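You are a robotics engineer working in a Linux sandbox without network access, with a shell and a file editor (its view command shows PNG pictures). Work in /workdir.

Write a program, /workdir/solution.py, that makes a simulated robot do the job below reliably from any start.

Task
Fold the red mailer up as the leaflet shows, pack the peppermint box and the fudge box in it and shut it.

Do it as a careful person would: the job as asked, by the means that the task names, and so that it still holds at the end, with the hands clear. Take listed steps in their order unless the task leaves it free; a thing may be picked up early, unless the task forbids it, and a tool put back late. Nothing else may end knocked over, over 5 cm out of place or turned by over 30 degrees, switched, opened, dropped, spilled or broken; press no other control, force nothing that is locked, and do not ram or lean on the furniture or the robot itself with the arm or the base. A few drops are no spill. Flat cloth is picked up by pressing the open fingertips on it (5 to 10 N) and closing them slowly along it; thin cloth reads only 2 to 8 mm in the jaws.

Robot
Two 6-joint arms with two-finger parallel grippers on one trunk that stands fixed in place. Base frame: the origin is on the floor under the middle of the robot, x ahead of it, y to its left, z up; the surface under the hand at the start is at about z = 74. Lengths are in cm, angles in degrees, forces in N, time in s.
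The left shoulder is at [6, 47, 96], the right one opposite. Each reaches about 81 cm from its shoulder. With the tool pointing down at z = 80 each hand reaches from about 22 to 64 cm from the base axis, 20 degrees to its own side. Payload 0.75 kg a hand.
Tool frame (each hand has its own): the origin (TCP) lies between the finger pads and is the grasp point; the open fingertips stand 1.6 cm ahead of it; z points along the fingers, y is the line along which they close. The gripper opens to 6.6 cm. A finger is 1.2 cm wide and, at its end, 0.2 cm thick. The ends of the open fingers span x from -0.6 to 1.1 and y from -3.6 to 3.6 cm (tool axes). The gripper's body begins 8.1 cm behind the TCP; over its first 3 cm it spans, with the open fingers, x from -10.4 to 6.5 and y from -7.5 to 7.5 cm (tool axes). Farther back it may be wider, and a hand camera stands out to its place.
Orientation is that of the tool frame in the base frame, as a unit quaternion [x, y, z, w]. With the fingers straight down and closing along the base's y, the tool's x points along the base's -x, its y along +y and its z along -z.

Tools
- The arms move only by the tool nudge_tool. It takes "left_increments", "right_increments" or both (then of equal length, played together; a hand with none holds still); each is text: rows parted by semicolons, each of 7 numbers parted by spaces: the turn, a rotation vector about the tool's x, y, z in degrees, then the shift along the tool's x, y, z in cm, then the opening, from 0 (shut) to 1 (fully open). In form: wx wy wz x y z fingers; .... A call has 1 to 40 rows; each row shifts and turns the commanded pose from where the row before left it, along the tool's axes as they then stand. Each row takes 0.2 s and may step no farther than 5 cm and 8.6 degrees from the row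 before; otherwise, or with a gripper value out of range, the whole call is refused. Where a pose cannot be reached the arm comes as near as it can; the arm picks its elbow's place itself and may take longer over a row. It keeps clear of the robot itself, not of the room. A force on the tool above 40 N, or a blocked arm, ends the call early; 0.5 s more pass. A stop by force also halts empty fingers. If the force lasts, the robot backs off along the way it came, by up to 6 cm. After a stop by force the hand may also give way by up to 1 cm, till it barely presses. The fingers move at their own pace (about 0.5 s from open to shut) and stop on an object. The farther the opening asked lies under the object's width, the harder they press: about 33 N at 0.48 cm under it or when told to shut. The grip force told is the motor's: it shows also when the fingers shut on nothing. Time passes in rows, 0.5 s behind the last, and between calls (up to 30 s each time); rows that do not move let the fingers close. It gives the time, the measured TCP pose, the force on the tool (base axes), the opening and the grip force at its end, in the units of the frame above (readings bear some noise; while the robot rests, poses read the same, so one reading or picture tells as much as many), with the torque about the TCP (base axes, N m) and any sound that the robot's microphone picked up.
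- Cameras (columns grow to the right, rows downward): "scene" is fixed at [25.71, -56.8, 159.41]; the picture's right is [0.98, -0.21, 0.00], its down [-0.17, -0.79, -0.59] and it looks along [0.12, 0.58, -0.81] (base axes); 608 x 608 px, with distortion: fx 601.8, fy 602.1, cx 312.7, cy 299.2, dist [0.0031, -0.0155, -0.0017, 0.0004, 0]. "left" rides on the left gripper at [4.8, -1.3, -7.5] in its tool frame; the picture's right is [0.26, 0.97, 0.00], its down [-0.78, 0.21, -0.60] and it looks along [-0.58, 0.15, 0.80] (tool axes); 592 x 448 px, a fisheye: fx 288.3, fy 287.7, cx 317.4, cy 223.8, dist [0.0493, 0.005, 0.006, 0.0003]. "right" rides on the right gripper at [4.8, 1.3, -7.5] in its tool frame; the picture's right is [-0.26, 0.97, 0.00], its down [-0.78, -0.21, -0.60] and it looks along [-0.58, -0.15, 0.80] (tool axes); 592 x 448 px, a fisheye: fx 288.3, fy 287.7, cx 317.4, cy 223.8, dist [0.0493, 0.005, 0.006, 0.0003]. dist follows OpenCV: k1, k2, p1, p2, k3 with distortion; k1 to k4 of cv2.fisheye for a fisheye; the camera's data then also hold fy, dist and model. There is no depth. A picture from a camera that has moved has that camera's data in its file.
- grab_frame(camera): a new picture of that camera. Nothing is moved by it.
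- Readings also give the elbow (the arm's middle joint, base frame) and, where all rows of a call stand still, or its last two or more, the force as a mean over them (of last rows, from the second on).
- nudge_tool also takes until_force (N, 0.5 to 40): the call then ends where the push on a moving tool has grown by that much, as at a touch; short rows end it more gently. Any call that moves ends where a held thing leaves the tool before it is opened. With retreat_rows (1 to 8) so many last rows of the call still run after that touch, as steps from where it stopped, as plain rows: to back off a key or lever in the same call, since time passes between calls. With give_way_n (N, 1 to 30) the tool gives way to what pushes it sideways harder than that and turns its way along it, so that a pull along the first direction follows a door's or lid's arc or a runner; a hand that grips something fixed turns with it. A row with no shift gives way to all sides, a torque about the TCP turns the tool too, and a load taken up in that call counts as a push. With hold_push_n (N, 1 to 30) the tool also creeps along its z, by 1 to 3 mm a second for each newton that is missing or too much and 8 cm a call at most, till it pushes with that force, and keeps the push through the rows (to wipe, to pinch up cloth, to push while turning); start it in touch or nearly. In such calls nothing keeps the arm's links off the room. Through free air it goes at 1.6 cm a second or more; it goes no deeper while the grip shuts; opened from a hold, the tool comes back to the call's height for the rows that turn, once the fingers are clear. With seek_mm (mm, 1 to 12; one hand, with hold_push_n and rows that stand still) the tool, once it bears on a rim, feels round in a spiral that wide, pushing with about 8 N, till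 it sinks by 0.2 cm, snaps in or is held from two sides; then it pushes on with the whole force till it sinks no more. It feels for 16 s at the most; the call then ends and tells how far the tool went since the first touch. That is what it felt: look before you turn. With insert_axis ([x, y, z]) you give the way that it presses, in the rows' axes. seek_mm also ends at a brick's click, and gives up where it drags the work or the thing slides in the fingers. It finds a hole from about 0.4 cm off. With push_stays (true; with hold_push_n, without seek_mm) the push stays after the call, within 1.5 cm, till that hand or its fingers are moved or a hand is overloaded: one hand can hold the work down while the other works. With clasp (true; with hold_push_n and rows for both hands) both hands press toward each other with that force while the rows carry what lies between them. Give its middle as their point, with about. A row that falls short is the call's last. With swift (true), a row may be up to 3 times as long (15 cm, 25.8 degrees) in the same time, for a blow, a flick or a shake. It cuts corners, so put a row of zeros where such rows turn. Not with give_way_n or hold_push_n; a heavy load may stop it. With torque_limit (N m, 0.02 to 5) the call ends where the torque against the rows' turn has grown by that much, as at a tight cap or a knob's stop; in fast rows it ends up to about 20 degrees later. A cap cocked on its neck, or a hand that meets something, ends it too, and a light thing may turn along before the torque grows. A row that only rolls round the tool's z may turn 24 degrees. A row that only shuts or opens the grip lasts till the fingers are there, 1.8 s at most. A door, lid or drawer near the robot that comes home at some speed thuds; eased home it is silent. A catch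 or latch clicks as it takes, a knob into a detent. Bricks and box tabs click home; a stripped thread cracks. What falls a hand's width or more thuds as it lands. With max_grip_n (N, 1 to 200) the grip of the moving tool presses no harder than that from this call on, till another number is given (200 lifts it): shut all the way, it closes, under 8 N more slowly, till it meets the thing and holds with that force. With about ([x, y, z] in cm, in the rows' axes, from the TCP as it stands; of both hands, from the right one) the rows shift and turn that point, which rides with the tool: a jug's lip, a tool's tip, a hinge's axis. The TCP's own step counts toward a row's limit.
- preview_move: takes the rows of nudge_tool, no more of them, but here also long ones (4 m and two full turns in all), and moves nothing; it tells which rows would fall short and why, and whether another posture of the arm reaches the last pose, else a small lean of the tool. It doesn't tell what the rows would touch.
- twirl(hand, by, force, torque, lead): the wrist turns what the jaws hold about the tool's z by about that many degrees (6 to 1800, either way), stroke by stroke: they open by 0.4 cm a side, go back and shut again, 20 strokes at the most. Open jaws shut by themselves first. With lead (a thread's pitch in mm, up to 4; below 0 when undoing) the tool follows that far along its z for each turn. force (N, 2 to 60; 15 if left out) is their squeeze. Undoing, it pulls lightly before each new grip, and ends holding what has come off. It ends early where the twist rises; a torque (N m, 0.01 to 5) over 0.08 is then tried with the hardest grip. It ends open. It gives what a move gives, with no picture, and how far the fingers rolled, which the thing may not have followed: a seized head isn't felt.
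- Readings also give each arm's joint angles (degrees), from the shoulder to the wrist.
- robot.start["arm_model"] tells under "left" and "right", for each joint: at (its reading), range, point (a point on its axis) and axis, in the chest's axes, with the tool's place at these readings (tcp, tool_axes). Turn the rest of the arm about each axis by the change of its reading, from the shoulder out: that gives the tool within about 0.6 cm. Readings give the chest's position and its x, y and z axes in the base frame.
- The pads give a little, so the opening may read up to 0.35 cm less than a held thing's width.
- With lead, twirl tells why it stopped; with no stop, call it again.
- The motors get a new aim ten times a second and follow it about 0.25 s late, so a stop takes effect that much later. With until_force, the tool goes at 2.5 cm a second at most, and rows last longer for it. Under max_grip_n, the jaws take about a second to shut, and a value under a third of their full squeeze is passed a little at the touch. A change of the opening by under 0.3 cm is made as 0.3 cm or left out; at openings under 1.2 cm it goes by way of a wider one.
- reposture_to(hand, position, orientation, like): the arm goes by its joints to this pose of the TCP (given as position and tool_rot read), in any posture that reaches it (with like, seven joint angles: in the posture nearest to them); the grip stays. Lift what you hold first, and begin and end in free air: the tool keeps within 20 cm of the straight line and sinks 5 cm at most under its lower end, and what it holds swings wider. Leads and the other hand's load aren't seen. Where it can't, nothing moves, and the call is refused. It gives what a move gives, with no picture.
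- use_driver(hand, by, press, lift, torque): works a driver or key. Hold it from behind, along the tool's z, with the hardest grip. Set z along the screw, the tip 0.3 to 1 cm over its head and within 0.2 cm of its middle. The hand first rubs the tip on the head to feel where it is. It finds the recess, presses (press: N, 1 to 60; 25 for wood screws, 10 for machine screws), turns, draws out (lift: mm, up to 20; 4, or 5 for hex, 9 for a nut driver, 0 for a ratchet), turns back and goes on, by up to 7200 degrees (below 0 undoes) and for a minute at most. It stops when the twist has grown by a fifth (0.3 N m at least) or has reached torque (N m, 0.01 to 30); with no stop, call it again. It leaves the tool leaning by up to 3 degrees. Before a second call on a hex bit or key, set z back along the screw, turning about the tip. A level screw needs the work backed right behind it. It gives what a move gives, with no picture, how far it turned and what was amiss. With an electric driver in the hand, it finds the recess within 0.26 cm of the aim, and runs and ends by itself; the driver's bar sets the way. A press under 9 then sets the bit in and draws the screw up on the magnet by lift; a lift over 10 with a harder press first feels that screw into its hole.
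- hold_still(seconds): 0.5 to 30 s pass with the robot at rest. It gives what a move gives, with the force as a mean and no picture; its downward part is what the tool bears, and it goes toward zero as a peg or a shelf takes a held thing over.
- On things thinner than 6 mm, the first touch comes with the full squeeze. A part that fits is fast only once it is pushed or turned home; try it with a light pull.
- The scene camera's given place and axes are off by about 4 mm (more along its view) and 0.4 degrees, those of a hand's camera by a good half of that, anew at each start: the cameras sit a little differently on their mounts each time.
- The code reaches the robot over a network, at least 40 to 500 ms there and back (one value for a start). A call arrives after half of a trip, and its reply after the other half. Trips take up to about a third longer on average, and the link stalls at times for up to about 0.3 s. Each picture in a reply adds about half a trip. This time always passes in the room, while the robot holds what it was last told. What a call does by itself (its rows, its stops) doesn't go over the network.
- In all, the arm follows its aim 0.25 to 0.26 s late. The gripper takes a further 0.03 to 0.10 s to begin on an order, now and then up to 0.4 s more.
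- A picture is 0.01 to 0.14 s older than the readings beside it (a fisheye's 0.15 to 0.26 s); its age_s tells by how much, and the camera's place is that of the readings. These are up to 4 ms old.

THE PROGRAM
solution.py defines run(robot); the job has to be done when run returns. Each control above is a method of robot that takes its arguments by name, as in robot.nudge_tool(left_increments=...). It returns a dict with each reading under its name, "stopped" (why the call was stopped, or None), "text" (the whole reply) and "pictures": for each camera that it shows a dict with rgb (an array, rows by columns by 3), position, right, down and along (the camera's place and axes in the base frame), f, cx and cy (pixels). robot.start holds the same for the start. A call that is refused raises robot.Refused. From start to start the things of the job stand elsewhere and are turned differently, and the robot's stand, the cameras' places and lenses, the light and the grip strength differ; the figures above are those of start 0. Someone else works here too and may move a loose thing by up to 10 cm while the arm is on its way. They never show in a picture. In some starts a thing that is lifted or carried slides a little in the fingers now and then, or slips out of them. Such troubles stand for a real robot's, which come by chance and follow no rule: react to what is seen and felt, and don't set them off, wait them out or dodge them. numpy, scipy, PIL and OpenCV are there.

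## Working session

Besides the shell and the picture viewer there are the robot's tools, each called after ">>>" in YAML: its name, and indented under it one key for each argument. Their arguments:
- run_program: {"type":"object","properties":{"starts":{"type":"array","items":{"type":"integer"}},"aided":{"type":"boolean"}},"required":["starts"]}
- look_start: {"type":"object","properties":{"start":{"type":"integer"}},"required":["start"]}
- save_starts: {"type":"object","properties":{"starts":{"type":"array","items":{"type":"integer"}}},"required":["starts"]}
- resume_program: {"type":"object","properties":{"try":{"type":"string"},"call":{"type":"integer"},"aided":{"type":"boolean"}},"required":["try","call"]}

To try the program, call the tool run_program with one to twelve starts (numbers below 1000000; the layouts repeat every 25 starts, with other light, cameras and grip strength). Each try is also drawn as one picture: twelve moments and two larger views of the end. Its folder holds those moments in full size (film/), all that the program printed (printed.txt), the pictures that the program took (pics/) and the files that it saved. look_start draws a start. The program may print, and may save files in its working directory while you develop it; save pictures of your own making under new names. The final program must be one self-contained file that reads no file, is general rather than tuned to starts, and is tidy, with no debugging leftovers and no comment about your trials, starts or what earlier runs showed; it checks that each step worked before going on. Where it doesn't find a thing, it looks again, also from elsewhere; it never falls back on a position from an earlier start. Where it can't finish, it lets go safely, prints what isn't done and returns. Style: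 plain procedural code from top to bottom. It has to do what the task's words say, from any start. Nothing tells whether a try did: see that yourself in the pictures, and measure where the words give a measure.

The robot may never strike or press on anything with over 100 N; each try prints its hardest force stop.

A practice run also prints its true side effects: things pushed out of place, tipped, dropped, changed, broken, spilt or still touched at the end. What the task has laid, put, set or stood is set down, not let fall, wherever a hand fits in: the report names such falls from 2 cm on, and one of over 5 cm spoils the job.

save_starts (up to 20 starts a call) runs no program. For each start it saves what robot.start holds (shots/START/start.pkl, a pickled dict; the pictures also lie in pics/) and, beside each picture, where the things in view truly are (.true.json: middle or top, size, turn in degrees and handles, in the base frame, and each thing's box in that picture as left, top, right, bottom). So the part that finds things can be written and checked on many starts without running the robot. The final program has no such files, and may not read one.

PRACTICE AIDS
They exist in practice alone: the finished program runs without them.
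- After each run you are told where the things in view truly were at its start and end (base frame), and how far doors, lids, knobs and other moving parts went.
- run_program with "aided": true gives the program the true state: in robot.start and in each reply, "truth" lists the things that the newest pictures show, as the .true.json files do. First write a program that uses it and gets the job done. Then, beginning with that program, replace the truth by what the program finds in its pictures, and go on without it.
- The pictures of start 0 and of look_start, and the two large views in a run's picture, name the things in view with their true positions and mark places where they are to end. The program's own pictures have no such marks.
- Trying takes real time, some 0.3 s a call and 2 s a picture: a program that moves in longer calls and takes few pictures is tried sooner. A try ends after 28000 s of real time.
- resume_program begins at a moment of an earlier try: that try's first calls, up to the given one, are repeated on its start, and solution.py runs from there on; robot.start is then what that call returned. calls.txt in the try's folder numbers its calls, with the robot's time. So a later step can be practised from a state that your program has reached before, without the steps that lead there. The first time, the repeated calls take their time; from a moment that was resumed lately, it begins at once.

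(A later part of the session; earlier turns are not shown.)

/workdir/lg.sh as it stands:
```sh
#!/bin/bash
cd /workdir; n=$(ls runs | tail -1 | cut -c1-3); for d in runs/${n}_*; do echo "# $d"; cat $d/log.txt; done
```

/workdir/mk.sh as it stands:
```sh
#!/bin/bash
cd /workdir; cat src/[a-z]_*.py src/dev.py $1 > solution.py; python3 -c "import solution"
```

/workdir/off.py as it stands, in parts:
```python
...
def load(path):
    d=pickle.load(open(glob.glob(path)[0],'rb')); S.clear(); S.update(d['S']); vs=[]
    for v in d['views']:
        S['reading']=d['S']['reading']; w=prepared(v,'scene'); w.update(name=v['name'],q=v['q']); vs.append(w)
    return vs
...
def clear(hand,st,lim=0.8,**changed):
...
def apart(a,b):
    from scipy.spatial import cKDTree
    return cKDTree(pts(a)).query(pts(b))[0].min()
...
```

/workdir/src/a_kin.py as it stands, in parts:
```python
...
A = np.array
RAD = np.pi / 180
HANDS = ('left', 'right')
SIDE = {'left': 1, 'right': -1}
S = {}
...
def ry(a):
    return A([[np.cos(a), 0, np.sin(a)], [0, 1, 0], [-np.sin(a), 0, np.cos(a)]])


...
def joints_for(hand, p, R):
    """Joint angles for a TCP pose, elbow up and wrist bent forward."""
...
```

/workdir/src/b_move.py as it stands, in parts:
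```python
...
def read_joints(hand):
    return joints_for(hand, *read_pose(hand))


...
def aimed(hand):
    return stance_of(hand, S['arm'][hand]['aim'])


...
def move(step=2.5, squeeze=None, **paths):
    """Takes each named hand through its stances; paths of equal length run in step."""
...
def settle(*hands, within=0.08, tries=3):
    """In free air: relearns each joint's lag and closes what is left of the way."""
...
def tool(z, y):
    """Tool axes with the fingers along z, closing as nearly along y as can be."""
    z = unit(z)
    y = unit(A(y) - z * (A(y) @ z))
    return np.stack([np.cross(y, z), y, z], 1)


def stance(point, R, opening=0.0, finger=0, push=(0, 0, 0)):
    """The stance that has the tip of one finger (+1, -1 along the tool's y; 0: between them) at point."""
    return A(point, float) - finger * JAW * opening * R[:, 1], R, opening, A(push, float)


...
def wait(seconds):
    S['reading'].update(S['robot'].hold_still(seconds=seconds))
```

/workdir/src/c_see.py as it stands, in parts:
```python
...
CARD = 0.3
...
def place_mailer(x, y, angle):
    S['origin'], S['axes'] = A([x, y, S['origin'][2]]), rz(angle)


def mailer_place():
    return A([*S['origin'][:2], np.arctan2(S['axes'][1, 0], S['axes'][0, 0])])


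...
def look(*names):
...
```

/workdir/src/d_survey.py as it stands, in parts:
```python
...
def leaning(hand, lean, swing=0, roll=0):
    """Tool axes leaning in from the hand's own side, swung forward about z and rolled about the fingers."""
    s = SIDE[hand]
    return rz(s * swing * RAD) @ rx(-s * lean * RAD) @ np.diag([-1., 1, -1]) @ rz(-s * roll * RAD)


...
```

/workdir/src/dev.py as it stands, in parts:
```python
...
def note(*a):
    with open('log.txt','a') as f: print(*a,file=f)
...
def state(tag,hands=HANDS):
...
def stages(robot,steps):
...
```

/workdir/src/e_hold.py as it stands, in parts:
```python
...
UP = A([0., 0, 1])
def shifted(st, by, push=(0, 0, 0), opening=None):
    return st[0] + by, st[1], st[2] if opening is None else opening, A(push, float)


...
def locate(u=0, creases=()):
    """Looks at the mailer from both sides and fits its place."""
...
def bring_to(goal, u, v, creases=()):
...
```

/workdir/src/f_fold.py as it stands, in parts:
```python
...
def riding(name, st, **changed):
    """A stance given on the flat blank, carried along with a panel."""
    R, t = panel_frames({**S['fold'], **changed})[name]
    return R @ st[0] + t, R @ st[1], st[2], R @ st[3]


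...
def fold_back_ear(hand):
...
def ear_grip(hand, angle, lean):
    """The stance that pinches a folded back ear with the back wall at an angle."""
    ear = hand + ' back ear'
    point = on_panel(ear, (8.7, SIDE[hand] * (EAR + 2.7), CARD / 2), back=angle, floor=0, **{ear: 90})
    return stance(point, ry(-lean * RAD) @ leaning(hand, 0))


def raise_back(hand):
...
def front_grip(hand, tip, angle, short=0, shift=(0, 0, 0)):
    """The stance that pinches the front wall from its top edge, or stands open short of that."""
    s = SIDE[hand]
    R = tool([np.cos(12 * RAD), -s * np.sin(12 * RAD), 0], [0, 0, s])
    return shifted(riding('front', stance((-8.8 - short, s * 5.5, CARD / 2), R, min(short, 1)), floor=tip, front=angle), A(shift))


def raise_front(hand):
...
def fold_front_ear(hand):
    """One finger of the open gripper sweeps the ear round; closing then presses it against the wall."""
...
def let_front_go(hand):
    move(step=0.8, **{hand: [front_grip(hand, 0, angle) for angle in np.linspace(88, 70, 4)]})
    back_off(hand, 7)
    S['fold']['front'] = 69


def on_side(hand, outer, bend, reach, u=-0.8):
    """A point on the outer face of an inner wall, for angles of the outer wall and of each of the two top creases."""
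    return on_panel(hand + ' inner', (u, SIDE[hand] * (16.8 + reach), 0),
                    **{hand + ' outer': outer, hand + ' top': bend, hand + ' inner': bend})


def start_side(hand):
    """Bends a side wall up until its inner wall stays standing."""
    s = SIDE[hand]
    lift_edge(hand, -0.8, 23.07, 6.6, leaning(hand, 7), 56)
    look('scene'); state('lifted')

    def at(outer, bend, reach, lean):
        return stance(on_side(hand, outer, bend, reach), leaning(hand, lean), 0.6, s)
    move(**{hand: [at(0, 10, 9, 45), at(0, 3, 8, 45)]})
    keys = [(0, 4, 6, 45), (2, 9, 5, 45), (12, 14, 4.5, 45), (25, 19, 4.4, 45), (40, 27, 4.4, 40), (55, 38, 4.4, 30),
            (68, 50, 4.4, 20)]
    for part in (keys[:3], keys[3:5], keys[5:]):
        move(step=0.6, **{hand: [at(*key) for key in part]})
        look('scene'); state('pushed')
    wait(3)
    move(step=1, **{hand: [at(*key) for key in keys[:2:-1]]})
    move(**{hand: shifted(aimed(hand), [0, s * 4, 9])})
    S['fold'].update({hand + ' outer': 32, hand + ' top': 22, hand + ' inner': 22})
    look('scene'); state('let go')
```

```bash
cd /workdir
python3 - <<'E'
import re
s=open('src/f_fold.py').read()
i=s.index('def start_side')
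s=s[:i]+'''def start_side(hand, u, tip_up, set_down):
    """Goes under a side wall while the mailer is tipped, and bends the wall up until it stays standing."""
    s = SIDE[hand]

    def at(outer, bend, reach, lean):
        return stance(on_side(hand, outer, bend, reach, u), leaning(hand, lean), 0.6, s)
    under = stance([u, s * 22, 0.6], leaning(hand, 45), 0.6, s)
    move(**{hand: [shifted(under, [0, s * 4, 7]), shifted(under, [0, s * 3.5, 0.5])]})
    tip_up()
    settle(hand, tries=1)
    move(step=0.6, **{hand: [shifted(under, [0, s * 2, 0]), under]})
    look('scene'); state('under')
    keys = [(4, 6, 4.6, 45), (12, 12, 4.5, 45), (25, 19, 4.4, 45), (40, 27, 4.4, 40), (55, 38, 4.4, 30), (68, 50, 4.4, 20)]
    move(step=0.6, **{hand: at(*keys[0])})
    set_down()
    look('scene'); state('set down')
    for part in (keys[1:3], keys[3:5], keys[5:]):
        move(step=0.6, **{hand: [at(*key) for key in part]})
        look('scene'); state('pushed')
    wait(3)
    move(step=1, **{hand: [at(*key) for key in keys[:1:-1]]})
    move(**{hand: shifted(aimed(hand), [0, s * 4, 7])})
    S['fold'].update({hand + ' outer': 32, hand + ' top': 22, hand + ' inner': 22})
    look('scene'); state('let go')


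def right_back_wall(hand):
    """Pinches a back ear and turns the back wall upright by it."""
    angle = S['fold']['back']
    first = ear_grip(hand, angle, angle - 62)
    move(**{hand: shifted(first, -7 * first[1][:, 2], opening=0.8)})
    move(step=1.2, **{hand: shifted(first, 0, opening=0.8)})
    move(**{hand: first})
    look('scene'); state('ear pinched')
    move(step=0.5, **{hand: [ear_grip(hand, a, a - 62) for a in np.linspace(angle, 91, 11)]})
    S['fold']['back'] = 90
    look('scene'); state('back upright')


def lock_side(hand, u=-0.3):
    """Rolls the inner wall over the ears with one finger, then squeezes the double wall until its tabs catch."""
    s = SIDE[hand]
    R = ry(-30 * RAD) @ leaning(hand, 0)

    def at(outer, bend, reach=4.3):
        return stance(on_side(hand, outer, bend, reach, u), R, 1, -s)
    first = at(25, 18)
    move(**{hand: [shifted(first, [0, s * 2, 7]), shifted(first, [0, s * 1.5, 0])]})
    for key in ((40, 30), (58, 42), (72, 55), (82, 63), (88, 72)):
        move(step=0.6, **{hand: at(*key)})
        look('scene'); state('rolled')
    pinch = stance([u, s * 9.49, 2.6], R)
    move(step=0.5, squeeze=20, **{hand: shifted(pinch, 0, opening=0.5)})
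    look('scene'); state('half')
    move(step=0.5, **{hand: pinch})
    note(S['reading']['text'][-300:])
    look('scene'); state('pinched')
    move(squeeze=200, **{hand: pinch})
    note(S['reading']['text'][-300:])
    look('scene'); state('pinched')
    move(**{hand: shifted(pinch, 0, opening=0.8)})
    look('scene'); state('opened')
'''
open('src/f_fold.py','w').write(s)
E
cat > exp.py <<'E'
def first_drag():
    x,y,a=mailer_place()
    bring_to(A([30.5,np.clip(y,-3,3),0]),8.5,12.3)
def ear1(): fold_back_ear('left')
def ear2(): fold_back_ear('right')
def back1():
    locate(2,['left back ear','right back ear'])
    raise_back('right')
def front1(): raise_front('left')
def ear3():
    fold_front_ear('right')
def side1():
    start_side('right',-2,lambda: move(step=0.8,left=front_grip('left',17,80)),lambda: move(step=0.8,left=front_grip('left',0,88)))
    let_front_go('left')
def back2():
    move(**{h:shifted(aimed(h),3*UP,opening=1) for h in HANDS})
    locate(-2,['back','front','left back ear','right back ear','right front ear','right outer','right top','right inner'])
    right_back_wall('left')
def lock1(): lock_side('right')
def run(robot): stages(robot,[survey,first_drag,ear1,ear2,back1,front1,ear3,side1,back2,lock1])
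E
./mk.sh exp.py; cat > t.py <<'E'
from off import *
d=pickle.load(open(sorted(glob.glob('runs/035_start7/ck_*.pkl'))[1],'rb')); S.update(d['S']); print(d['name'],S['fold'])
S['fold'].update({'front':68,'right outer':32,'right top':22,'right inner':22})
print('tip',clear('left',front_grip('left',17,80),floor=17,front=80,back=40))
for a in (40,55,70,91):
    print(a,clear('left',ear_grip('left',a,a-62),back=a))
f=ear_grip('left',40,-22);print(clear('left',shifted(f,0,opening=.8)),'|',clear('left',shifted(f,-7*f[1][:,2],opening=.8)))
S['fold']['back']=90
L=ear_grip('left',91,29)
R = ry(-30 * RAD) @ leaning('right', 0)
for o,b in ((32,22),(40, 30), (58, 42), (72, 55), (82, 63), (88, 72)):
    st=stance(on_side('right', o, b, 4.3, -.3), R, 1, 1)
    print(o,b,st[0],clear('right',st,**{'right outer':o,'right top':b,'right inner':b}),apart(st,L))
st=stance([-.3,-9.49,2.6],R,.15);print(clear('right',st,**{'right outer':90,'right top':90,'right inner':90,'front':88}),apart(st,L))
E
python3 t.py
```

```text
ear3 {'floor': 0, 'front': 69, 'back': 40, 'lid': 0, 'flap': 0, 'left front ear': 0, 'left back ear': np.float64(92.29093008700974), 'left wing': 0, 'left outer': 0, 'left top': 0, 'left inner': 0, 'right front ear': 90, 'right back ear': np.float64(105.89377068346153), 'right wing': 0, 'right outer': 0, 'right top': 0, 'right inner': 0}
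tip F -0.1(f+1 d3.5); q[51, 35, 86, 16, 54, -44]
40 L -0.1(big d11.2); T -0.1(big d13.8); lbe -0.1(f+1 d2.5); lw -0.1(big d10.0); q[38, 66, 33, 14, 98, 41]
55 L -0.1(big d11.2); T -0.1(big d13.8); lbe -0.1(f+1 d2.5); lw -0.1(big d10.0); q[43, 50, 62, 5, 73, 44]
70 L -0.1(big d11.2); T -0.1(big d13.8); lbe -0.1(f+1 d2.5); lw -0.1(big d10.0); q[48, 42, 79, -8, 55, 56]
91 L -0.1(big d11.2); T -0.1(big d13.8); lbe -0.1(f+1 d2.5); lw -0.1(big d10.0); q[57, 38, 94, -41, 40, 90]
L -0.1(big d11.2); T -0.1(big d13.8); lw -0.1(big d10.0); q[38, 66, 33, 14, 98, 41] | UNREACHABLE
32 22 [ -0.3  -20.05   8.17] ri -0.1(f+1 d2.2); q[49, 17, 120, -47, 29, 85] 14.840866246285303
40 30 [ -0.3  -17.58   9.1 ] ri -0.1(f+1 d3.0); q[51, 18, 115, -43, 33, 83] 12.63715574914465
58 42 [ -0.3  -13.05   8.93] ri -0.1(f+1 d1.0); q[56, 24, 107, -41, 37, 83] 8.350150842100518
72 55 [ -0.3  -10.36   6.69] ri -0.1(f+1 d0.2); q[58, 29, 102, -42, 38, 86] 5.268791633384424
82 63 [-0.3  -9.58  4.9 ] ri -0.1(f+1 d0.2); q[59, 33, 100, -43, 37, 88] 4.250615456684147
88 72 [-0.3  -9.95  3.39] ri -0.1(f+1 d0.2); q[58, 34, 101, -46, 35, 91] 4.547875153625275
F 0.3(f+1 d6.2); rfe 0.3(f+1 d5.5); rbe 0.6(f+1 d1.2); ro 0.0(f-1 d5.8); rt 0.2(f+1 d6.0); ri 0.0(f+1 d5.8); q[59, 36, 100, -46, 35, 92] 4.047796837261348
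```

```bash
cd /workdir && sed -i 's/angle - 62/angle - 48/; s/a - 62/a - 48/' src/f_fold.py && ./mk.sh exp.py && sed -i 's/a-62/a-48/; s/40,-22/40,-8/; s/91,29/91,43/' t.py && python3 t.py | head -7
```

```text
ear3 {'floor': 0, 'front': 69, 'back': 40, 'lid': 0, 'flap': 0, 'left front ear': 0, 'left back ear': np.float64(92.29093008700974), 'left wing': 0, 'left outer': 0, 'left top': 0, 'left inner': 0, 'right front ear': 90, 'right back ear': np.float64(105.89377068346153), 'right wing': 0, 'right outer': 0, 'right top': 0, 'right inner': 0}
tip F -0.1(f+1 d3.5); q[51, 35, 86, 16, 54, -44]
40 lbe -0.1(f-1 d2.8); q[42, 52, 57, 6, 76, 43]
55 lbe -0.1(f-1 d2.8); q[47, 43, 75, -6, 57, 53]
70 lbe -0.1(f-1 d2.8); q[53, 38, 88, -27, 44, 74]
91 F 0.1(cam d9.6); lfe 0.1(cam d9.0); lbe -0.1(f-1 d2.8); q[62, 39, 99, -67, 42, 117]
q[42, 52, 57, 6, 76, 43] | q[41, 50, 49, 6, 87, 44]
```

>>> resume_program:
  try: "035_start7"
  call: 15
  aided: true

```text
start 7: the program crashed; ended at 18 s after 0 calls; force stops 0; side effects: none; picture: runs/036_start7/film.png
truly, at the start (base frame, cm): red mailer middle [35.3, -4.2, 74.1], turned -81.0 degrees; peppermint box middle [45.3, 26.8, 74.8], turned -57.0 degrees; red mailer inside top [35.7, -4.2, 74.3], turned -81.0 degrees; fudge box middle [53.4, -30.3, 74.9], turned 10.0 degrees; red mailer right wall top middle [38.0, -20.5, 74.1], turned to 0.0 degrees (shut 90.0, open 0.0); red mailer right inner wall middle [38.6, -23.9, 74.1], turned to 0.0 degrees (shut 90.0, open 0.0); red mailer right outer wall middle [37.4, -17.1, 74.1], turned to -0.0 degrees (shut 90.0, open 0.0); red mailer right front ear middle [28.7, -17.5, 74.1], turned to -0.0 degrees (shut 90.0, open 0.0); red mailer right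 back ear middle [45.8, -14.7, 74.1], turned to 0.0 degrees (shut 90.0, open 0.0); red mailer left front ear middle [24.8, 6.2, 74.1], turned to -0.0 degrees (shut 90.0, open 0.0); red mailer left wall top middle [32.6, 12.0, 74.1], turned to 0.0 degrees (shut 90.0, open 0.0); red mailer left outer wall middle [33.2, 8.6, 74.1], turned to -0.0 degrees (shut 90.0, open 0.0); red mailer left inner wall middle [32.0, 15.4, 74.1], turned to 0.0 degrees (shut 90.0, open 0.0); red mailer front wall middle [26.6, -5.7, 74.1], turned to 0.0 degrees (shut 90.0, open 0.0); red mailer left back ear middle [41.9, 9.0, 74.1], turned to 0.0 degrees (shut 90.0, open 0.0); red mailer back wall middle [44.0, -2.8, 74.1], turned to -0.0 degrees (shut 90.0, open 0.0)
truly, at the end (base frame, cm): red mailer middle [35.3, -4.2, 74.1], turned -81.0 degrees; peppermint box middle [45.3, 26.8, 74.8], turned -57.0 degrees; red mailer inside top [35.7, -4.2, 74.3], turned -81.0 degrees; fudge box middle [53.4, -30.3, 74.9], turned 10.0 degrees; red mailer right wall top middle [38.0, -20.5, 74.1], turned to 0.0 degrees (shut 90.0, open 0.0); red mailer right inner wall middle [38.6, -23.9, 74.1], turned to 0.0 degrees (shut 90.0, open 0.0); red mailer left inner wall middle [32.0, 15.4, 74.1], turned to 0.0 degrees (shut 90.0, open 0.0); red mailer right outer wall middle [37.4, -17.1, 74.1], turned to -0.0 degrees (shut 90.0, open 0.0); red mailer left wall top middle [32.6, 12.0, 74.1], turned to 0.0 degrees (shut 90.0, open 0.0); red mailer left outer wall middle [33.2, 8.6, 74.1], turned to -0.0 degrees (shut 90.0, open 0.0); red mailer left back ear middle [41.9, 9.0, 74.1], turned to 0.0 degrees (shut 90.0, open 0.0); red mailer right front ear middle [28.7, -17.5, 74.1], turned to -0.0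 degrees (shut 90.0, open 0.0); red mailer right back ear middle [45.8, -14.7, 74.1], turned to 0.0 degrees (shut 90.0, open 0.0); red mailer left lid wing middle [50.7, 9.5, 74.1], turned to 0.0 degrees (shut 90.0, open 0.0); red mailer left front ear middle [24.8, 6.2, 74.1], turned to -0.0 degrees (shut 90.0, open 0.0); red mailer front wall middle [26.6, -5.7, 74.1], turned to 0.0 degrees (shut 90.0, open 0.0)
truly, parts that move: red mailer right wall top turns from 90 (shut) to 0 (open) degrees: 0 at the start, 0 to 0 on the way, 0 at the end; red mailer right inner wall turns from 90 (shut) to 0 (open) degrees: 0 at the start, 0 to 0 on the way, 0 at the end; red mailer right outer wall turns from 90 (shut) to 0 (open) degrees: -0 at the start, -0 to -0 on the way, -0 at the end; red mailer right front ear turns from 90 (shut) to 0 (open) degrees: -0 at the start, -0 to -0 on the way, -0 at the end; red mailer right back ear turns from 90 (shut) to 0 (open) degrees: 0 at the start, 0 to 0 on the way, 0 at the end; red mailer left front ear turns from 90 (shut) to 0 (open) degrees: -0 at the start, -0 to -0 on the way, -0 at the end; red mailer left wall top turns from 90 (shut) to 0 (open) degrees: 0 at the start, 0 to 0 on the way, 0 at the end; red mailer left outer wall turns from 90 (shut) to 0 (open) degrees: -0 at the start, -0 to -0 on the way, -0 at the end
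no checkpoint
```

```bash
cd /workdir && sed -i 's/angle - 48/angle - 53/; s/a - 48/a - 53/' src/f_fold.py && ./mk.sh exp.py && sed -i 's/a-48/a-53/; s/40,-8/40,-13/; s/91,43/91,38/' t.py && python3 t.py | head -7 | tail -5; tail -3 runs/035_start7/calls.txt | cut -c1-100
```

```text
40 L 0.3(big d10.0); T 0.3(big d10.0); lbe -0.1(f-1 d2.8); lw 0.6(big d10.0); q[40, 56, 50, 9, 83, 42]
55 L 0.3(big d10.0); T 0.3(big d10.0); lbe -0.1(f-1 d2.8); lw 0.6(big d10.0); q[45, 45, 71, -2, 63, 49]
70 L 0.3(big d10.0); T 0.3(big d10.0); lbe -0.1(f-1 d2.8); lw 0.6(big d10.0); q[51, 39, 85, -19, 47, 66]
91 F 0.2(cam d9.0); L 0.3(big d10.0); T 0.3(big d10.0); lfe 0.4(cam d9.0); lbe -0.1(f-1 d2.8); lw 0.6(big d10.0); q[60, 38, 98, -58, 40, 108]
L 0.3(big d10.0); T 0.3(big d10.0); lw 0.6(big d10.0); q[40, 56, 50, 9, 83, 42] | q[39, 56, 37, 9, 96, 43]
192 433.9 s nudge_tool
193 435.3 s nudge_tool
194 436.9 s nudge_tool
```

>>> resume_program:
  try: "035_start7"
  call: 142
  aided: true

```text
start 7: the program ran to its end; ended at 453 s after 85 calls; force stops 0; side effects: post box left back ear is still touched; post box right inner is still touched; picture: runs/037_start7/film.png
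truly, at the start (base frame, cm): red mailer middle [35.3, -4.2, 74.1], turned -81.0 degrees; peppermint box middle [45.3, 26.8, 74.8], turned -57.0 degrees; red mailer inside top [35.7, -4.2, 74.3], turned -81.0 degrees; fudge box middle [53.4, -30.3, 74.9], turned 10.0 degrees; red mailer right wall top middle [38.0, -20.5, 74.1], turned to 0.0 degrees (shut 90.0, open 0.0); red mailer right inner wall middle [38.6, -23.9, 74.1], turned to 0.0 degrees (shut 90.0, open 0.0); red mailer right outer wall middle [37.4, -17.1, 74.1], turned to -0.0 degrees (shut 90.0, open 0.0); red mailer right front ear middle [28.7, -17.5, 74.1], turned to -0.0 degrees (shut 90.0, open 0.0); red mailer right back ear middle [45.8, -14.7, 74.1], turned to 0.0 degrees (shut 90.0, open 0.0); red mailer left front ear middle [24.8, 6.2, 74.1], turned to -0.0 degrees (shut 90.0, open 0.0); red mailer left wall top middle [32.6, 12.0, 74.1], turned to 0.0 degrees (shut 90.0, open 0.0); red mailer left outer wall middle [33.2, 8.6, 74.1], turned to -0.0 degrees (shut 90.0, open 0.0); red mailer left inner wall middle [32.0, 15.4, 74.1], turned to 0.0 degrees (shut 90.0, open 0.0); red mailer front wall middle [26.6, -5.7, 74.1], turned to 0.0 degrees (shut 90.0, open 0.0); red mailer left back ear middle [41.9, 9.0, 74.1], turned to 0.0 degrees (shut 90.0, open 0.0); red mailer back wall middle [44.0, -2.8, 74.1], turned to -0.0 degrees (shut 90.0, open 0.0)
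truly, at the end (base frame, cm): red mailer middle [38.8, -0.2, 74.1], turned -84.0 degrees; peppermint box middle [45.3, 26.8, 74.8], turned -57.0 degrees; red mailer inside top [39.2, -0.1, 74.3], turned -84.0 degrees; fudge box middle [53.4, -30.3, 74.9], turned 10.0 degrees; red mailer right inner wall middle [39.5, -7.4, 79.0], turned to 98.0 degrees (shut 90.0, open 0.0); red mailer left back ear middle [41.0, 9.7, 77.2], turned to 87.7 degrees (shut 90.0, open 0.0); red mailer right wall top middle [39.8, -9.9, 80.8], turned to 33.2 degrees (shut 90.0, open 0.0); red mailer right outer wall middle [39.8, -10.0, 77.3], turned to 88.7 degrees (shut 90.0, open 0.0); red mailer right back ear middle [42.9, -8.9, 77.2], turned to 99.1 degrees (shut 90.0, open 0.0); red mailer right front ear middle [35.3, -10.1, 77.9], turned to 88.9 degrees (shut 90.0, open 0.0); red mailer left outer wall middle [37.5, 12.8, 74.2], turned to 0.2 degrees (shut 90.0, open 0.0); red mailer left wall top middle [37.2, 16.2, 74.2], turned to -0.1 degrees (shut 90.0, open 0.0); red mailer left lid wing middle [43.4, 11.4, 86.0], turned to 0.6 degrees (shut 90.0, open 0.0); red mailer left front ear middle [30.9, 11.1, 77.0], turned to 0.2 degrees (shut 90.0, open 0.0); red mailer right lid wing middle [45.5, -10.6, 86.0], turned to 0.1 degrees (shut 90.0, open 0.0); red mailer back wall middle [44.4, 0.4, 77.3], turned to 89.8 degrees (shut 90.0, open 0.0)
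truly, parts that move: red mailer right wall top turns from 90 (shut) to 0 (open) degrees: 0 at the start, 0 to 63.8 on the way, 33.2 at the end; red mailer right inner wall turns from 90 (shut) to 0 (open) degrees: 0 at the start, 0 to 112.1 on the way, 98 at the end; red mailer right outer wall turns from 90 (shut) to 0 (open) degrees: -0 at the start, -0 to 93.7 on the way, 88.7 at the end; red mailer right front ear turns from 90 (shut) to 0 (open) degrees: -0 at the start, -0 to 172 on the way, 88.9 at the end; red mailer right back ear turns from 90 (shut) to 0 (open) degrees: 0 at the start, 0 to 119.3 on the way, 99.1 at the end; red mailer left front ear turns from 90 (shut) to 0 (open) degrees: -0 at the start, -0 to 0.2 on the way, 0.2 at the end; red mailer left wall top turns from 90 (shut) to 0 (open) degrees: 0 at the start, -0.1 to 0 on the way, -0.1 at the end; red mailer left outer wall turns from 90 (shut) to 0 (open) degrees: -0 at the start, -0 to 0.8 on the way, 0.2 at the end
```

```bash
cd /workdir && ./lg.sh
```

```text
# runs/037_start7
swept M(0.3,0.2,0.5,y1,t3) B=40 F=85 lbe=88 rbe=89 rfe=141 |l -5.6,5.5,3.8 e0.1,0.0,0.3 f9 w0.18 |r -4.5,-6.2,2.9 e0.6,0.1,0.1 f13 
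pinched M(0.1,0.1,0.5,y1,t4) B=40 F=85 lbe=88 rbe=89 rfe=172 |l -5.7,5.4,3.8 e0.0,-0.1,0.3 f5 w0.18 |r -5.3,-6.3,2.9 e0.2,0.0,0.1 f10 w0.81 
let go M(0.1,0.1,0.6,y1,t4) B=40 F=84 lbe=88 rbe=89 rfe=99 |l -5.7,5.4,4.0 e0.0,-0.1,0.5 f5 w0.18 |r -4.1,-14.2,10.8 e0.4,0.0,0.0 f14 
== ear3 done, call 156, t=340 M(0.2,0.1,0.6,y1,t4) B=40 F=84 lbe=88 rbe=89 rfe=99 |l -5.7,5.4,4.0 e0.0,-0.1,0.5 f5 w0.18 |r -4.2,-14.2,10.8 e0.3,0.0,0.0 f13 
under M(0.5,0.2,1.9,y-0,t17) B=40 F=80 lbe=88 rbe=89 rfe=99 |l -4.6,5.6,6.6 e0.2,0.1,-0.0 f14 w0.18 |r -1.2,-20.4,2.2 e0.8,0.2,0.2 f12 
set down M(0.3,0.1,0.2,y1,t1) B=39 F=86 lbe=88 rbe=89 rfe=99 ri=4 ro=8 rt=4 |l -5.6,5.4,3.4 e0.2,-0.1,0.1 f6 w0.18 |r -1.0,-19.9,3.4 e1.0,-0.1,0.2 f8 
pushed M(0.3,0.2,0.2,y1,t0) B=39 F=87 lbe=88 rbe=89 rfe=99 ri=8 ro=33 rt=9 |l -5.6,5.5,3.2 e0.2,-0.0,-0.1 f4 w0.18 |r -1.2,-16.8,8.7 e0.8,-0.0,0.2 f10 
pushed M(0.3,0.2,0.2,y1,t0) B=39 F=87 lbe=88 rbe=89 rfe=99 ri=5 ro=81 rt=6 |l -5.7,5.6,3.2 e0.1,0.1,-0.1 f2 w0.18 |r -0.9,-8.9,10.6 e1.1,-0.0,0.2 f14 
pushed M(0.4,0.4,0.1,y1,t0) B=39 F=85 lbe=88 rbe=95 rfe=140 ri=5 ro=93 rt=27 |l -5.7,5.7,3.1 e0.1,0.2,-0.2 f3 w0.21 |r -1.0,-6.2,9.0 e1.0,-0.5,0.6 f20 
let go M(0.3,0.3,0.1,y1,t0) B=39 F=87 lbe=88 rbe=96 rfe=99 ri=1 ro=50 rt=12 |l -5.6,5.7,3.1 e0.1,0.2,-0.1 f2 w0.18 |r -1.3,-20.5,15.9 e0.7,0.2,0.3 f9 
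== side1 done, call 184, t=392 M(0.0,0.1,0.1,y-0,t0) B=39 F=68 lbe=88 rbe=96 rfe=99 ri=1 ro=50 rt=12 |l -9.0,6.9,9.6 e0.0,-0.1,0.1 f16 |r -1.1,-20.5,16.1 e0.9,0.2,0.6 f6 
located 0.96 place [38.93  0.24  3.22] F=71 B=39 lbe=92 rfe=91 rbe=102 ro=46 rt=11 ri=11
    M(0.1,-0.1,0.1,y-0,t0) lbe=88 rbe=96 rfe=99 ri=1 ro=50 rt=12 
ear pinched M(0.0,-0.3,0.2,y-0,t0) B=39 lbe=91 rfe=99 ri=1 ro=50 rt=12 |l 6.1,9.5,3.6 e-0.2,-0.0,-0.6 f26 w0.18 |r -0.7,-13.0,14.3 e1.2,0.2,0.3 f7 
back upright M(-0.2,-0.4,0.5,y-0,t3) B=88 lbe=90 ri=1 ro=50 rt=12 |l 2.9,9.5,3.2 e0.1,-0.0,0.1 f6 w0.18 |r -0.7,-13.0,14.3 e1.3,0.3,0.3 f3 
== back2 done, call 198, t=417 M(-0.3,-0.4,0.5,y-0,t3) B=89 lbe=90 ri=1 ro=50 rt=12 |l 2.9,9.4,3.2 e0.0,-0.1,0.1 f6 w0.18 |r -0.7,-13.0,14.2 e1.3,0.3,0.2 f5 
rolled M(-0.3,-0.3,0.4,y1,t2) B=89 lbe=90 rbe=96 ri=2 ro=75 rt=13 |l 2.8,9.6,3.0 e-0.1,0.1,-0.1 f4 w0.18 |r 0.1,-17.8,9.0 e0.4,-0.3,-0.1 f13 
rolled M(-0.2,-0.2,0.4,y1,t2) B=90 lbe=90 rbe=96 rfe=99 ri=5 ro=90 rt=18 |l 2.8,9.6,3.0 e-0.1,0.1,-0.2 f4 w0.18 |r 0.1,-13.4,8.9 e0.4,-0.3,-0.1 f13 
rolled M(0.1,0.4,0.1,y1,t0) B=90 lbe=91 rbe=119 rfe=103 ri=15 ro=91 rt=64 |l 3.1,10.2,2.7 e0.2,0.7,-0.5 f4 w0.18 |r 0.9,-11.2,7.6 e1.2,-0.8,0.9 f26 
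rolled M(-0.0,0.2,0.1,y1,t0) B=90 lbe=91 rbe=104 rfe=95 ri=84 ro=91 rt=39 |l 3.0,10.1,2.7 e0.1,0.6,-0.5 f5 w0.18 |r 0.5,-9.1,5.4 e0.8,0.5,0.5 f12 
rolled M(-0.1,-0.0,0.1,y1,t0) B=90 lbe=90 rbe=102 rfe=93 ri=99 ro=91 rt=33 |l 2.8,9.9,2.7 e-0.1,0.4,-0.5 f4 w0.18 |r 0.3,-9.2,4.5 e0.6,0.7,1.1 f13 
half M(-0.2,-0.4,0.1,y3,t0) B=90 lbe=88 rbe=100 rfe=89 ri=108 ro=89 rt=28 |l 2.6,9.7,2.7 e-0.3,0.2,-0.5 f3 w0.18 |r 0.4,-8.4,3.9 e0.7,1.1,1.3 f17 w3.98 
ght_grip_force: 17.9
right_joint angles: [57.7, 35.3, 0.0, 97.7, -40.3, 34.3, 86.5]
right_elbow: [17.91, -28.19, 117.01]
right joints allow a turn about the tool's z of: [90.0, -260.0]
chest position: [-0.03, -0.04, 95.99]
chest axes: [[1.0, 0.0, 0.0003], [0.0, 1.0, 0.0001], [-0.0003, -0.0001, 1.0]]
pinched M(-0.2,-0.4,0.1,y3,t0) B=90 lbe=88 rbe=100 rfe=89 ri=109 ro=89 rt=28 |l 2.6,9.7,2.7 e-0.3,0.2,-0.5 f2 w0.18 |r 0.4,-8.4,3.9 e0.7,1.1,1.3 f16 w3.98 
3.64
right_grip_force: 30.5
right_joint angles: [57.6, 35.4, 0.0, 97.7, -40.4, 34.6, 86.6]
right_elbow: [17.91, -28.19, 117.01]
right joints allow a turn about the tool's z of: [90.0, -260.0]
chest position: [-0.03, -0.03, 95.99]
chest axes: [[1.0, 0.0, 0.0003], [0.0, 1.0, 0.0], [-0.0003, 0.0, 1.0]]
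pinched M(-0.2,-0.4,0.1,y3,t0) B=90 lbe=88 rbe=99 rfe=89 ri=112 ro=90 rt=28 |l 2.7,9.7,2.7 e-0.2,0.2,-0.5 f3 w0.18 |r 0.5,-8.5,3.9 e0.8,1.0,1.3 f20 w3.64 
opened M(-0.2,-0.4,0.1,y3,t0) B=90 lbe=88 rbe=99 rfe=89 ri=98 ro=89 rt=33 |l 2.7,9.7,2.7 e-0.2,0.2,-0.5 f4 w0.18 |r 0.5,-8.3,4.1 e0.8,1.2,1.5 f2 
== lock1 done, call 227, t=453 M(-0.2,-0.4,0.1,y3,t0) B=90 lbe=88 rbe=99 rfe=89 ri=98 ro=89 rt=33 |l 2.7,9.7,2.7 e-0.2,0.2,-0.5 f3 w0.18 |r 0.5,-8.3,4.1 e0.8,1.2,1.5 f2 
```

```bash
cd /workdir && ls runs/037_start7/ runs/037_start7/film; ls runs/037_start7/pics | tail -8; tail -3 runs/037_start7/calls.txt; grep -c . runs/037_start7/printed.txt
```

```text
runs/037_start7/:
calls.txt
ck_340.1.pkl
ck_391.6.pkl
ck_417.4.pkl
ck_453.2.pkl
film
film.png
log.txt
pics
printed.txt
solution.py
v_locate_397.pkl

runs/037_start7/film:
00_253s.png
01_306s.png
02_333s.png
03_353s.png
04_363s.png
05_372s.png
06_407s.png
07_426s.png
08_434s.png
09_440s.png
10_448s.png
11_453s.png
260_scene.json
260_scene.png
263_scene.json
263_scene.png
266_scene.json
266_scene.png
269_scene.json
269_scene.png
225 451.6 s hold_still
226 451.8 s grab_frame
227 453.2 s hold_still
0
```

View /workdir/runs/037_start7/film.png

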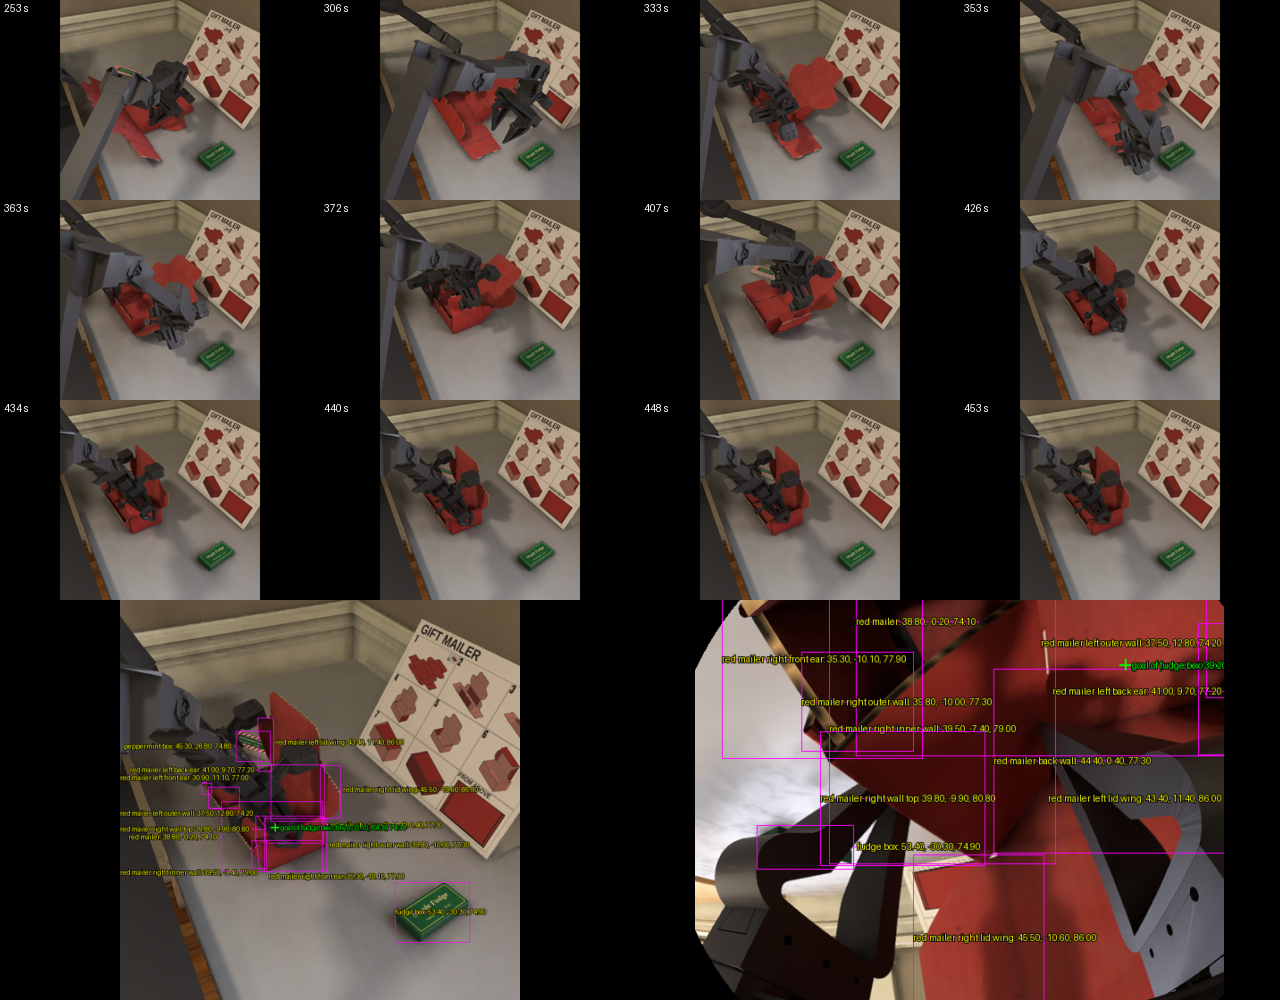

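```bash
cd /workdir
cat > t.py <<'E'
from off import *
d=pickle.load(open(sorted(glob.glob('runs/035_start7/ck_*.pkl'))[0],'rb')); S.update(d['S']); print(d['name'])
S['fold'].update({'left back ear':88,'right back ear':88,'back':40})
def fg(hand,tip,angle,v,psi,u=-9.3,short=0):
    s=SIDE[hand]
    R = tool([np.cos(psi * RAD), -s * np.sin(psi * RAD), 0], [0, 0, s])
    return riding('front', stance((u - short, s * v, CARD / 2), R, min(short, 1)), floor=tip, front=angle)
for X in (30.5,34):
  place_mailer(X,0,0)
  for v,psi in((2,0),(1.5,3),(4,-10)):
    print('X',X,'v',v,'psi',psi)
    for F in (110,120,130,138,146):
        print('  ',F,clear('left',fg('left',0,F,v,psi),lim=1.2,front=F,floor=0))
place_mailer(30.5,0,0)
print(clear('left',fg('left',42,15,2,0,short=7),floor=42,front=12,back=40))
print(clear('left',fg('left',42,15,2,0),floor=42,front=12,back=40))
E
python3 t.py
```

```text
front1
X 30.5 v 2 psi 0
   110 F -0.1(f+1 d2.5); q[59, 48, 70, 18, 74, -38]
   120 F -0.1(f+1 d2.5); q[55, 54, 61, 24, 84, -42]
   130 F -0.1(f+1 d2.5); q[52, 62, 50, 31, 94, -43]
   138 F -0.1(f+1 d2.5); B 0.1(rail d10.3); L 0.1(rail d12.1); lbe 1.0(cam d9.6); rbe 1.2(big d10.0); q[50, 70, 39, 36, 104, -42] BAD
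   146 F -0.1(f+1 d2.5); B 0.1(rail d11.5); L -0.0(rail d12.7); T 1.0(body d22.0); lbe 0.9(cam d11.3); rbe 1.1(big d11.2); UNREACHABLE
X 30.5 v 1.5 psi 3
   110 F -0.1(f+1 d2.8); q[58, 47, 72, 20, 70, -39]
   120 F -0.1(f+1 d2.8); q[55, 53, 64, 26, 80, -43]
   130 F -0.1(f+1 d2.8); q[52, 61, 53, 32, 91, -44]
   138 F -0.1(f+1 d2.8); B 0.1(rail d10.3); L 0.1(rail d12.1); lbe 1.0(cam d10.2); q[50, 68, 43, 38, 100, -43]
   146 F -0.1(f+1 d2.8); B 0.1(rail d12.1); L -0.0(rail d12.7); T 0.9(body d22.0); lbe 0.8(cam d11.9); rbe 1.1(big d10.0); q[48, 79, 27, 44, 110, -38] BAD
X 30.5 v 4 psi -10
   110 F -0.1(f+1 d2.8); q[60, 51, 65, 12, 84, -35]
   120 F -0.1(f+1 d2.8); q[56, 57, 55, 18, 94, -40]
   130 F -0.1(f+1 d2.8); q[53, 66, 42, 25, 105, -41]
   138 F -0.1(f+1 d2.8); B 0.1(rail d10.3); L 0.1(rail d12.1); lbe 0.7(cam d9.0); q[51, 76, 27, 31, 116, -39] BAD
   146 F -0.1(f+1 d2.8); B 0.0(rail d9.7); L -0.1(rail d12.7); T 0.8(body d22.0); lbe 0.6(cam d9.0); rbe 0.9(big d13.8); table 1.0(rail d9.7); UNREACHABLE
X 34 v 2 psi 0
   110 F -0.1(f+1 d2.5); q[55, 51, 62, 17, 78, -40]
   120 F -0.1(f+1 d2.5); q[52, 59, 51, 23, 89, -42]
   130 F -0.1(f+1 d2.5); q[49, 69, 35, 30, 102, -41] BAD
   138 F -0.1(f+1 d2.5); B 0.1(rail d10.3); L 0.1(rail d12.1); lbe 1.0(cam d9.6); rbe 1.2(big d10.0); UNREACHABLE
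   146 F -0.1(f+1 d2.5); B 0.1(rail d11.5); L -0.0(rail d12.7); T 1.0(body d22.0); lbe 0.9(cam d11.3); rbe 1.1(big d11.2); UNREACHABLE
X 34 v 1.5 psi 3
   110 F -0.1(f+1 d2.8); q[55, 50, 65, 19, 75, -41]
   120 F -0.1(f+1 d2.8); q[52, 58, 54, 25, 86, -43]
   130 F -0.1(f+1 d2.8); q[49, 67, 39, 32, 99, -42]
   138 F -0.1(f+1 d2.8); B 0.1(rail d10.3); L 0.1(rail d12.1); lbe 1.0(cam d10.2); UNREACHABLE
   146 F -0.1(f+1 d2.8); B 0.1(rail d12.1); L -0.0(rail d12.7); T 0.9(body d22.0); lbe 0.8(cam d11.9); rbe 1.1(big d10.0); UNREACHABLE
X 34 v 4 psi -10
   110 F -0.1(f+1 d2.8); q[57, 55, 56, 11, 89, -37]
   120 F -0.1(f+1 d2.8); q[53, 63, 43, 17, 100, -40]
   130 F -0.1(f+1 d2.8); UNREACHABLE
   138 F -0.1(f+1 d2.8); B 0.1(rail d10.3); L 0.1(rail d12.1); lbe 0.7(cam d9.0); UNREACHABLE
   146 F -0.1(f+1 d2.8); B 0.0(rail d9.7); L -0.1(rail d12.7); T 0.8(body d22.0); lbe 0.6(cam d9.0); rbe 0.9(big d13.8); table 1.0(rail d9.7); UNREACHABLE
q[85, 24, 90, -36, 67, 9]
F -0.1(f-1 d2.5); q[80, 30, 92, -39, 58, 11]
```

```bash
cd /workdir && cat > t.py <<'E'
from off import *
for f in sorted(glob.glob('runs/03[0237]_start7/ck_*.pkl'))+sorted(glob.glob('runs/019_start7/ck_*.pkl')):
    d=pickle.load(open(f,'rb')); S.clear(); S.update(d['S']); print(f,d['name'])
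    for h in HANDS:
        a=S['arm'][h]; q=read_joints(h)
        print('  ',h[0],'up',a['up']/RAD,'dn',a['down']/RAD,'way',np.round(a['way'],1),'lag',(joints_for(h,*a['sent'])-q)/RAD,'miss',(a['aim']-q)/RAD,'q',np.round(q/RAD))
E
python3 t.py | cut -c1-260 | tail -22
```

```text
   r up [0.13 0.49 0.88 0.41 0.53 0.01] dn [-0.11 -1.63 -0.61  0.06 -0.32 -0.28] way [-1.  1. -1. -1.  1.  1.] lag [ 0.18  1.22  0.18 -0.76 -0.29  0.66] miss [ 0.29 -0.38  0.44 -0.35 -0.57  0.65] q [ 33.  28. 124.  69.  23.  68.]
runs/037_start7/ck_340.1.pkl ear3
   l up [ 0.24  0.72  0.43 -0.29  0.33  0.57] dn [-0.15 -1.58 -0.43 -0.57 -0.42  0.35] way [ 1. -1.  1. -1. -1.  1.] lag [-0.06 -0.87  0.17  0.27 -0.16 -0.61] miss [-0.3   0.71 -0.26  0.85  0.26 -1.18] q [ 55.  34.  93.   9.  40. -38.]
   r up [0.13 0.49 0.88 0.41 0.53 0.01] dn [-0.11 -1.63 -0.61  0.06 -0.32 -0.28] way [-1. -1.  1. -1.  1.  1.] lag [ 0.98 -3.34  3.73  0.29 -3.69 -0.75] miss [ 1.1  -1.7   2.85  0.23 -4.22 -0.76] q [ 36.  19. 110.  37.  44.  98.]
runs/037_start7/ck_391.6.pkl side1
   l up [ 0.24  0.72  0.43 -0.29  0.33  0.57] dn [-0.15 -1.58 -0.43 -0.57 -0.42  0.35] way [ 1. -1.  1.  1.  1. -1.] lag [ 0.12 -1.62  0.53  0.23  0.23 -0.32] miss [-0.12 -0.04  0.1   0.52 -0.1  -0.67] q [ 66.  21. 107. -23.  35.  -6.]
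   r up [-0.12  0.03  1.34  1.32  0.53  0.01] dn [-0.31 -2.09 -0.16  0.06 -1.23 -1.2 ] way [-1. -1. -1. -1.  1.  1.] lag [ 0.18 -3.62  3.27  1.31 -2.35 -2.67] miss [ 0.49 -1.53  3.42  1.25 -2.87 -2.68] q [ 18.  13. 115.  57.  56. -20.]
runs/037_start7/ck_417.4.pkl back2
   l up [ 0.24  0.72  0.43 -0.29  0.33  0.57] dn [-0.15 -1.58 -0.43 -0.57 -0.42  0.35] way [ 1.  1.  1. -1.  1.  1.] lag [ 0.1   0.7   0.5  -0.16  0.14 -0.04] miss [-0.14 -0.03  0.06  0.42 -0.18 -0.61] q [ 60.  38.  99. -57.  39. 107.]
   r up [-0.12  0.03  1.34  1.32  0.53  0.01] dn [-0.31 -2.09 -0.16  0.06 -1.23 -1.2 ] way [ 1.  1. -1. -1. -1.  1.] lag [ 1.15 -2.02  3.44 -1.03 -3.66  0.68] miss [ 1.27 -2.05  3.6  -1.09 -2.43  0.67] q [38. 20. 97. 21. 52. 28.]
runs/037_start7/ck_453.2.pkl lock1
   l up [ 0.24  0.72  0.43 -0.29  0.33  0.57] dn [-0.15 -1.58 -0.43 -0.57 -0.42  0.35] way [ 1.  1.  1. -1.  1.  1.] lag [-0.07  0.24  0.11  0.14  0.11 -0.45] miss [-0.31 -0.49 -0.32  0.71 -0.22 -1.02] q [ 60.  39.  99. -57.  39. 107.]
   r up [-0.12  0.03  1.34  1.32  0.53  0.01] dn [-0.31 -2.09 -0.16  0.06 -1.23 -1.2 ] way [ 1.  1. -1. -1. -1.  1.] lag [ 0.83  0.96  2.39 -5.37 -1.18  5.89] miss [ 0.95  0.93  2.54 -5.43  0.06  5.87] q [ 58.  35.  98. -40.  35.  87.]
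runs/019_start7/ck_107.6.pkl back1
   l up [0.22 0.76 0.73 0.16 0.33 0.65] dn [-0.15 -1.58 -0.65 -0.43 -0.34  0.11] way [-1.  -1.   1.  -1.   0.2  1. ] lag [-0.08 -1.29  0.34 -0.1  -0.16 -0.12] miss [ 0.07  0.29 -0.39  0.34 -0.24 -0.77] q [  40.   14.  129.  142.   22. -109.]
   r up [0.15 0.67 0.42 0.31 0.53 0.01] dn [-0.3  -1.31 -0.61  0.06 -0.   -0.14] way [ 1.  1. -1. -1. -1.  1.] lag [-0.43  1.24  0.42  0.18 -0.46 -0.2 ] miss [-0.58 -0.37  0.73  0.6  -0.17 -0.22] q [ 48.  40. 105.  82.  27. -27.]
runs/019_start7/ck_38.3.pkl survey
   l up [0.22 0.76 0.73 0.16 0.33 0.65] dn [-0.15 -1.58 -0.65 -0.43 -0.34  0.11] way [-1.  1. -1.  1.  1. -1.] lag [ 0.01  0.56 -0.27 -0.07  0.02  0.3 ] miss [ 0.13 -0.26  0.41 -0.25 -0.24  0.11] q [33. 27. 95. 46. 65. 61.]
   r up [0.15 0.67 0.42 0.31 0.53 0.01] dn [-0.3  -1.31 -0.61  0.06 -0.   -0.14] way [-1.  1. -1.  1.  1. -1.] lag [-0.21  0.47 -0.12  0.29  0.22 -0.11] miss [ 0.1  -0.18  0.52  0.23 -0.18  0.21] q [ 25.  21. 104.  44.  67.  53.]
runs/019_start7/ck_57.2.pkl first_drag
   l up [0.22 0.76 0.73 0.16 0.33 0.65] dn [-0.15 -1.58 -0.65 -0.43 -0.34  0.11] way [ 1. -1. -1. -1.  1.  1.] lag [ 0.27 -1.31 -0.75 -0.79  0.41  0.61] miss [ 0.05  0.27 -0.1  -0.35  0.08 -0.04] q [42. 22. 94. 21. 51. 30.]
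   r up [0.15 0.67 0.42 0.31 0.53 0.01] dn [-0.3  -1.31 -0.61  0.06 -0.   -0.14] way [ 1. -1. -1. -1.  1.  1.] lag [ 0.08 -1.24 -0.24  0.03  0.17  0.16] miss [-0.07  0.06  0.38 -0.03 -0.35  0.15] q [ 36.  16. 103.  21.  50.  24.]
```

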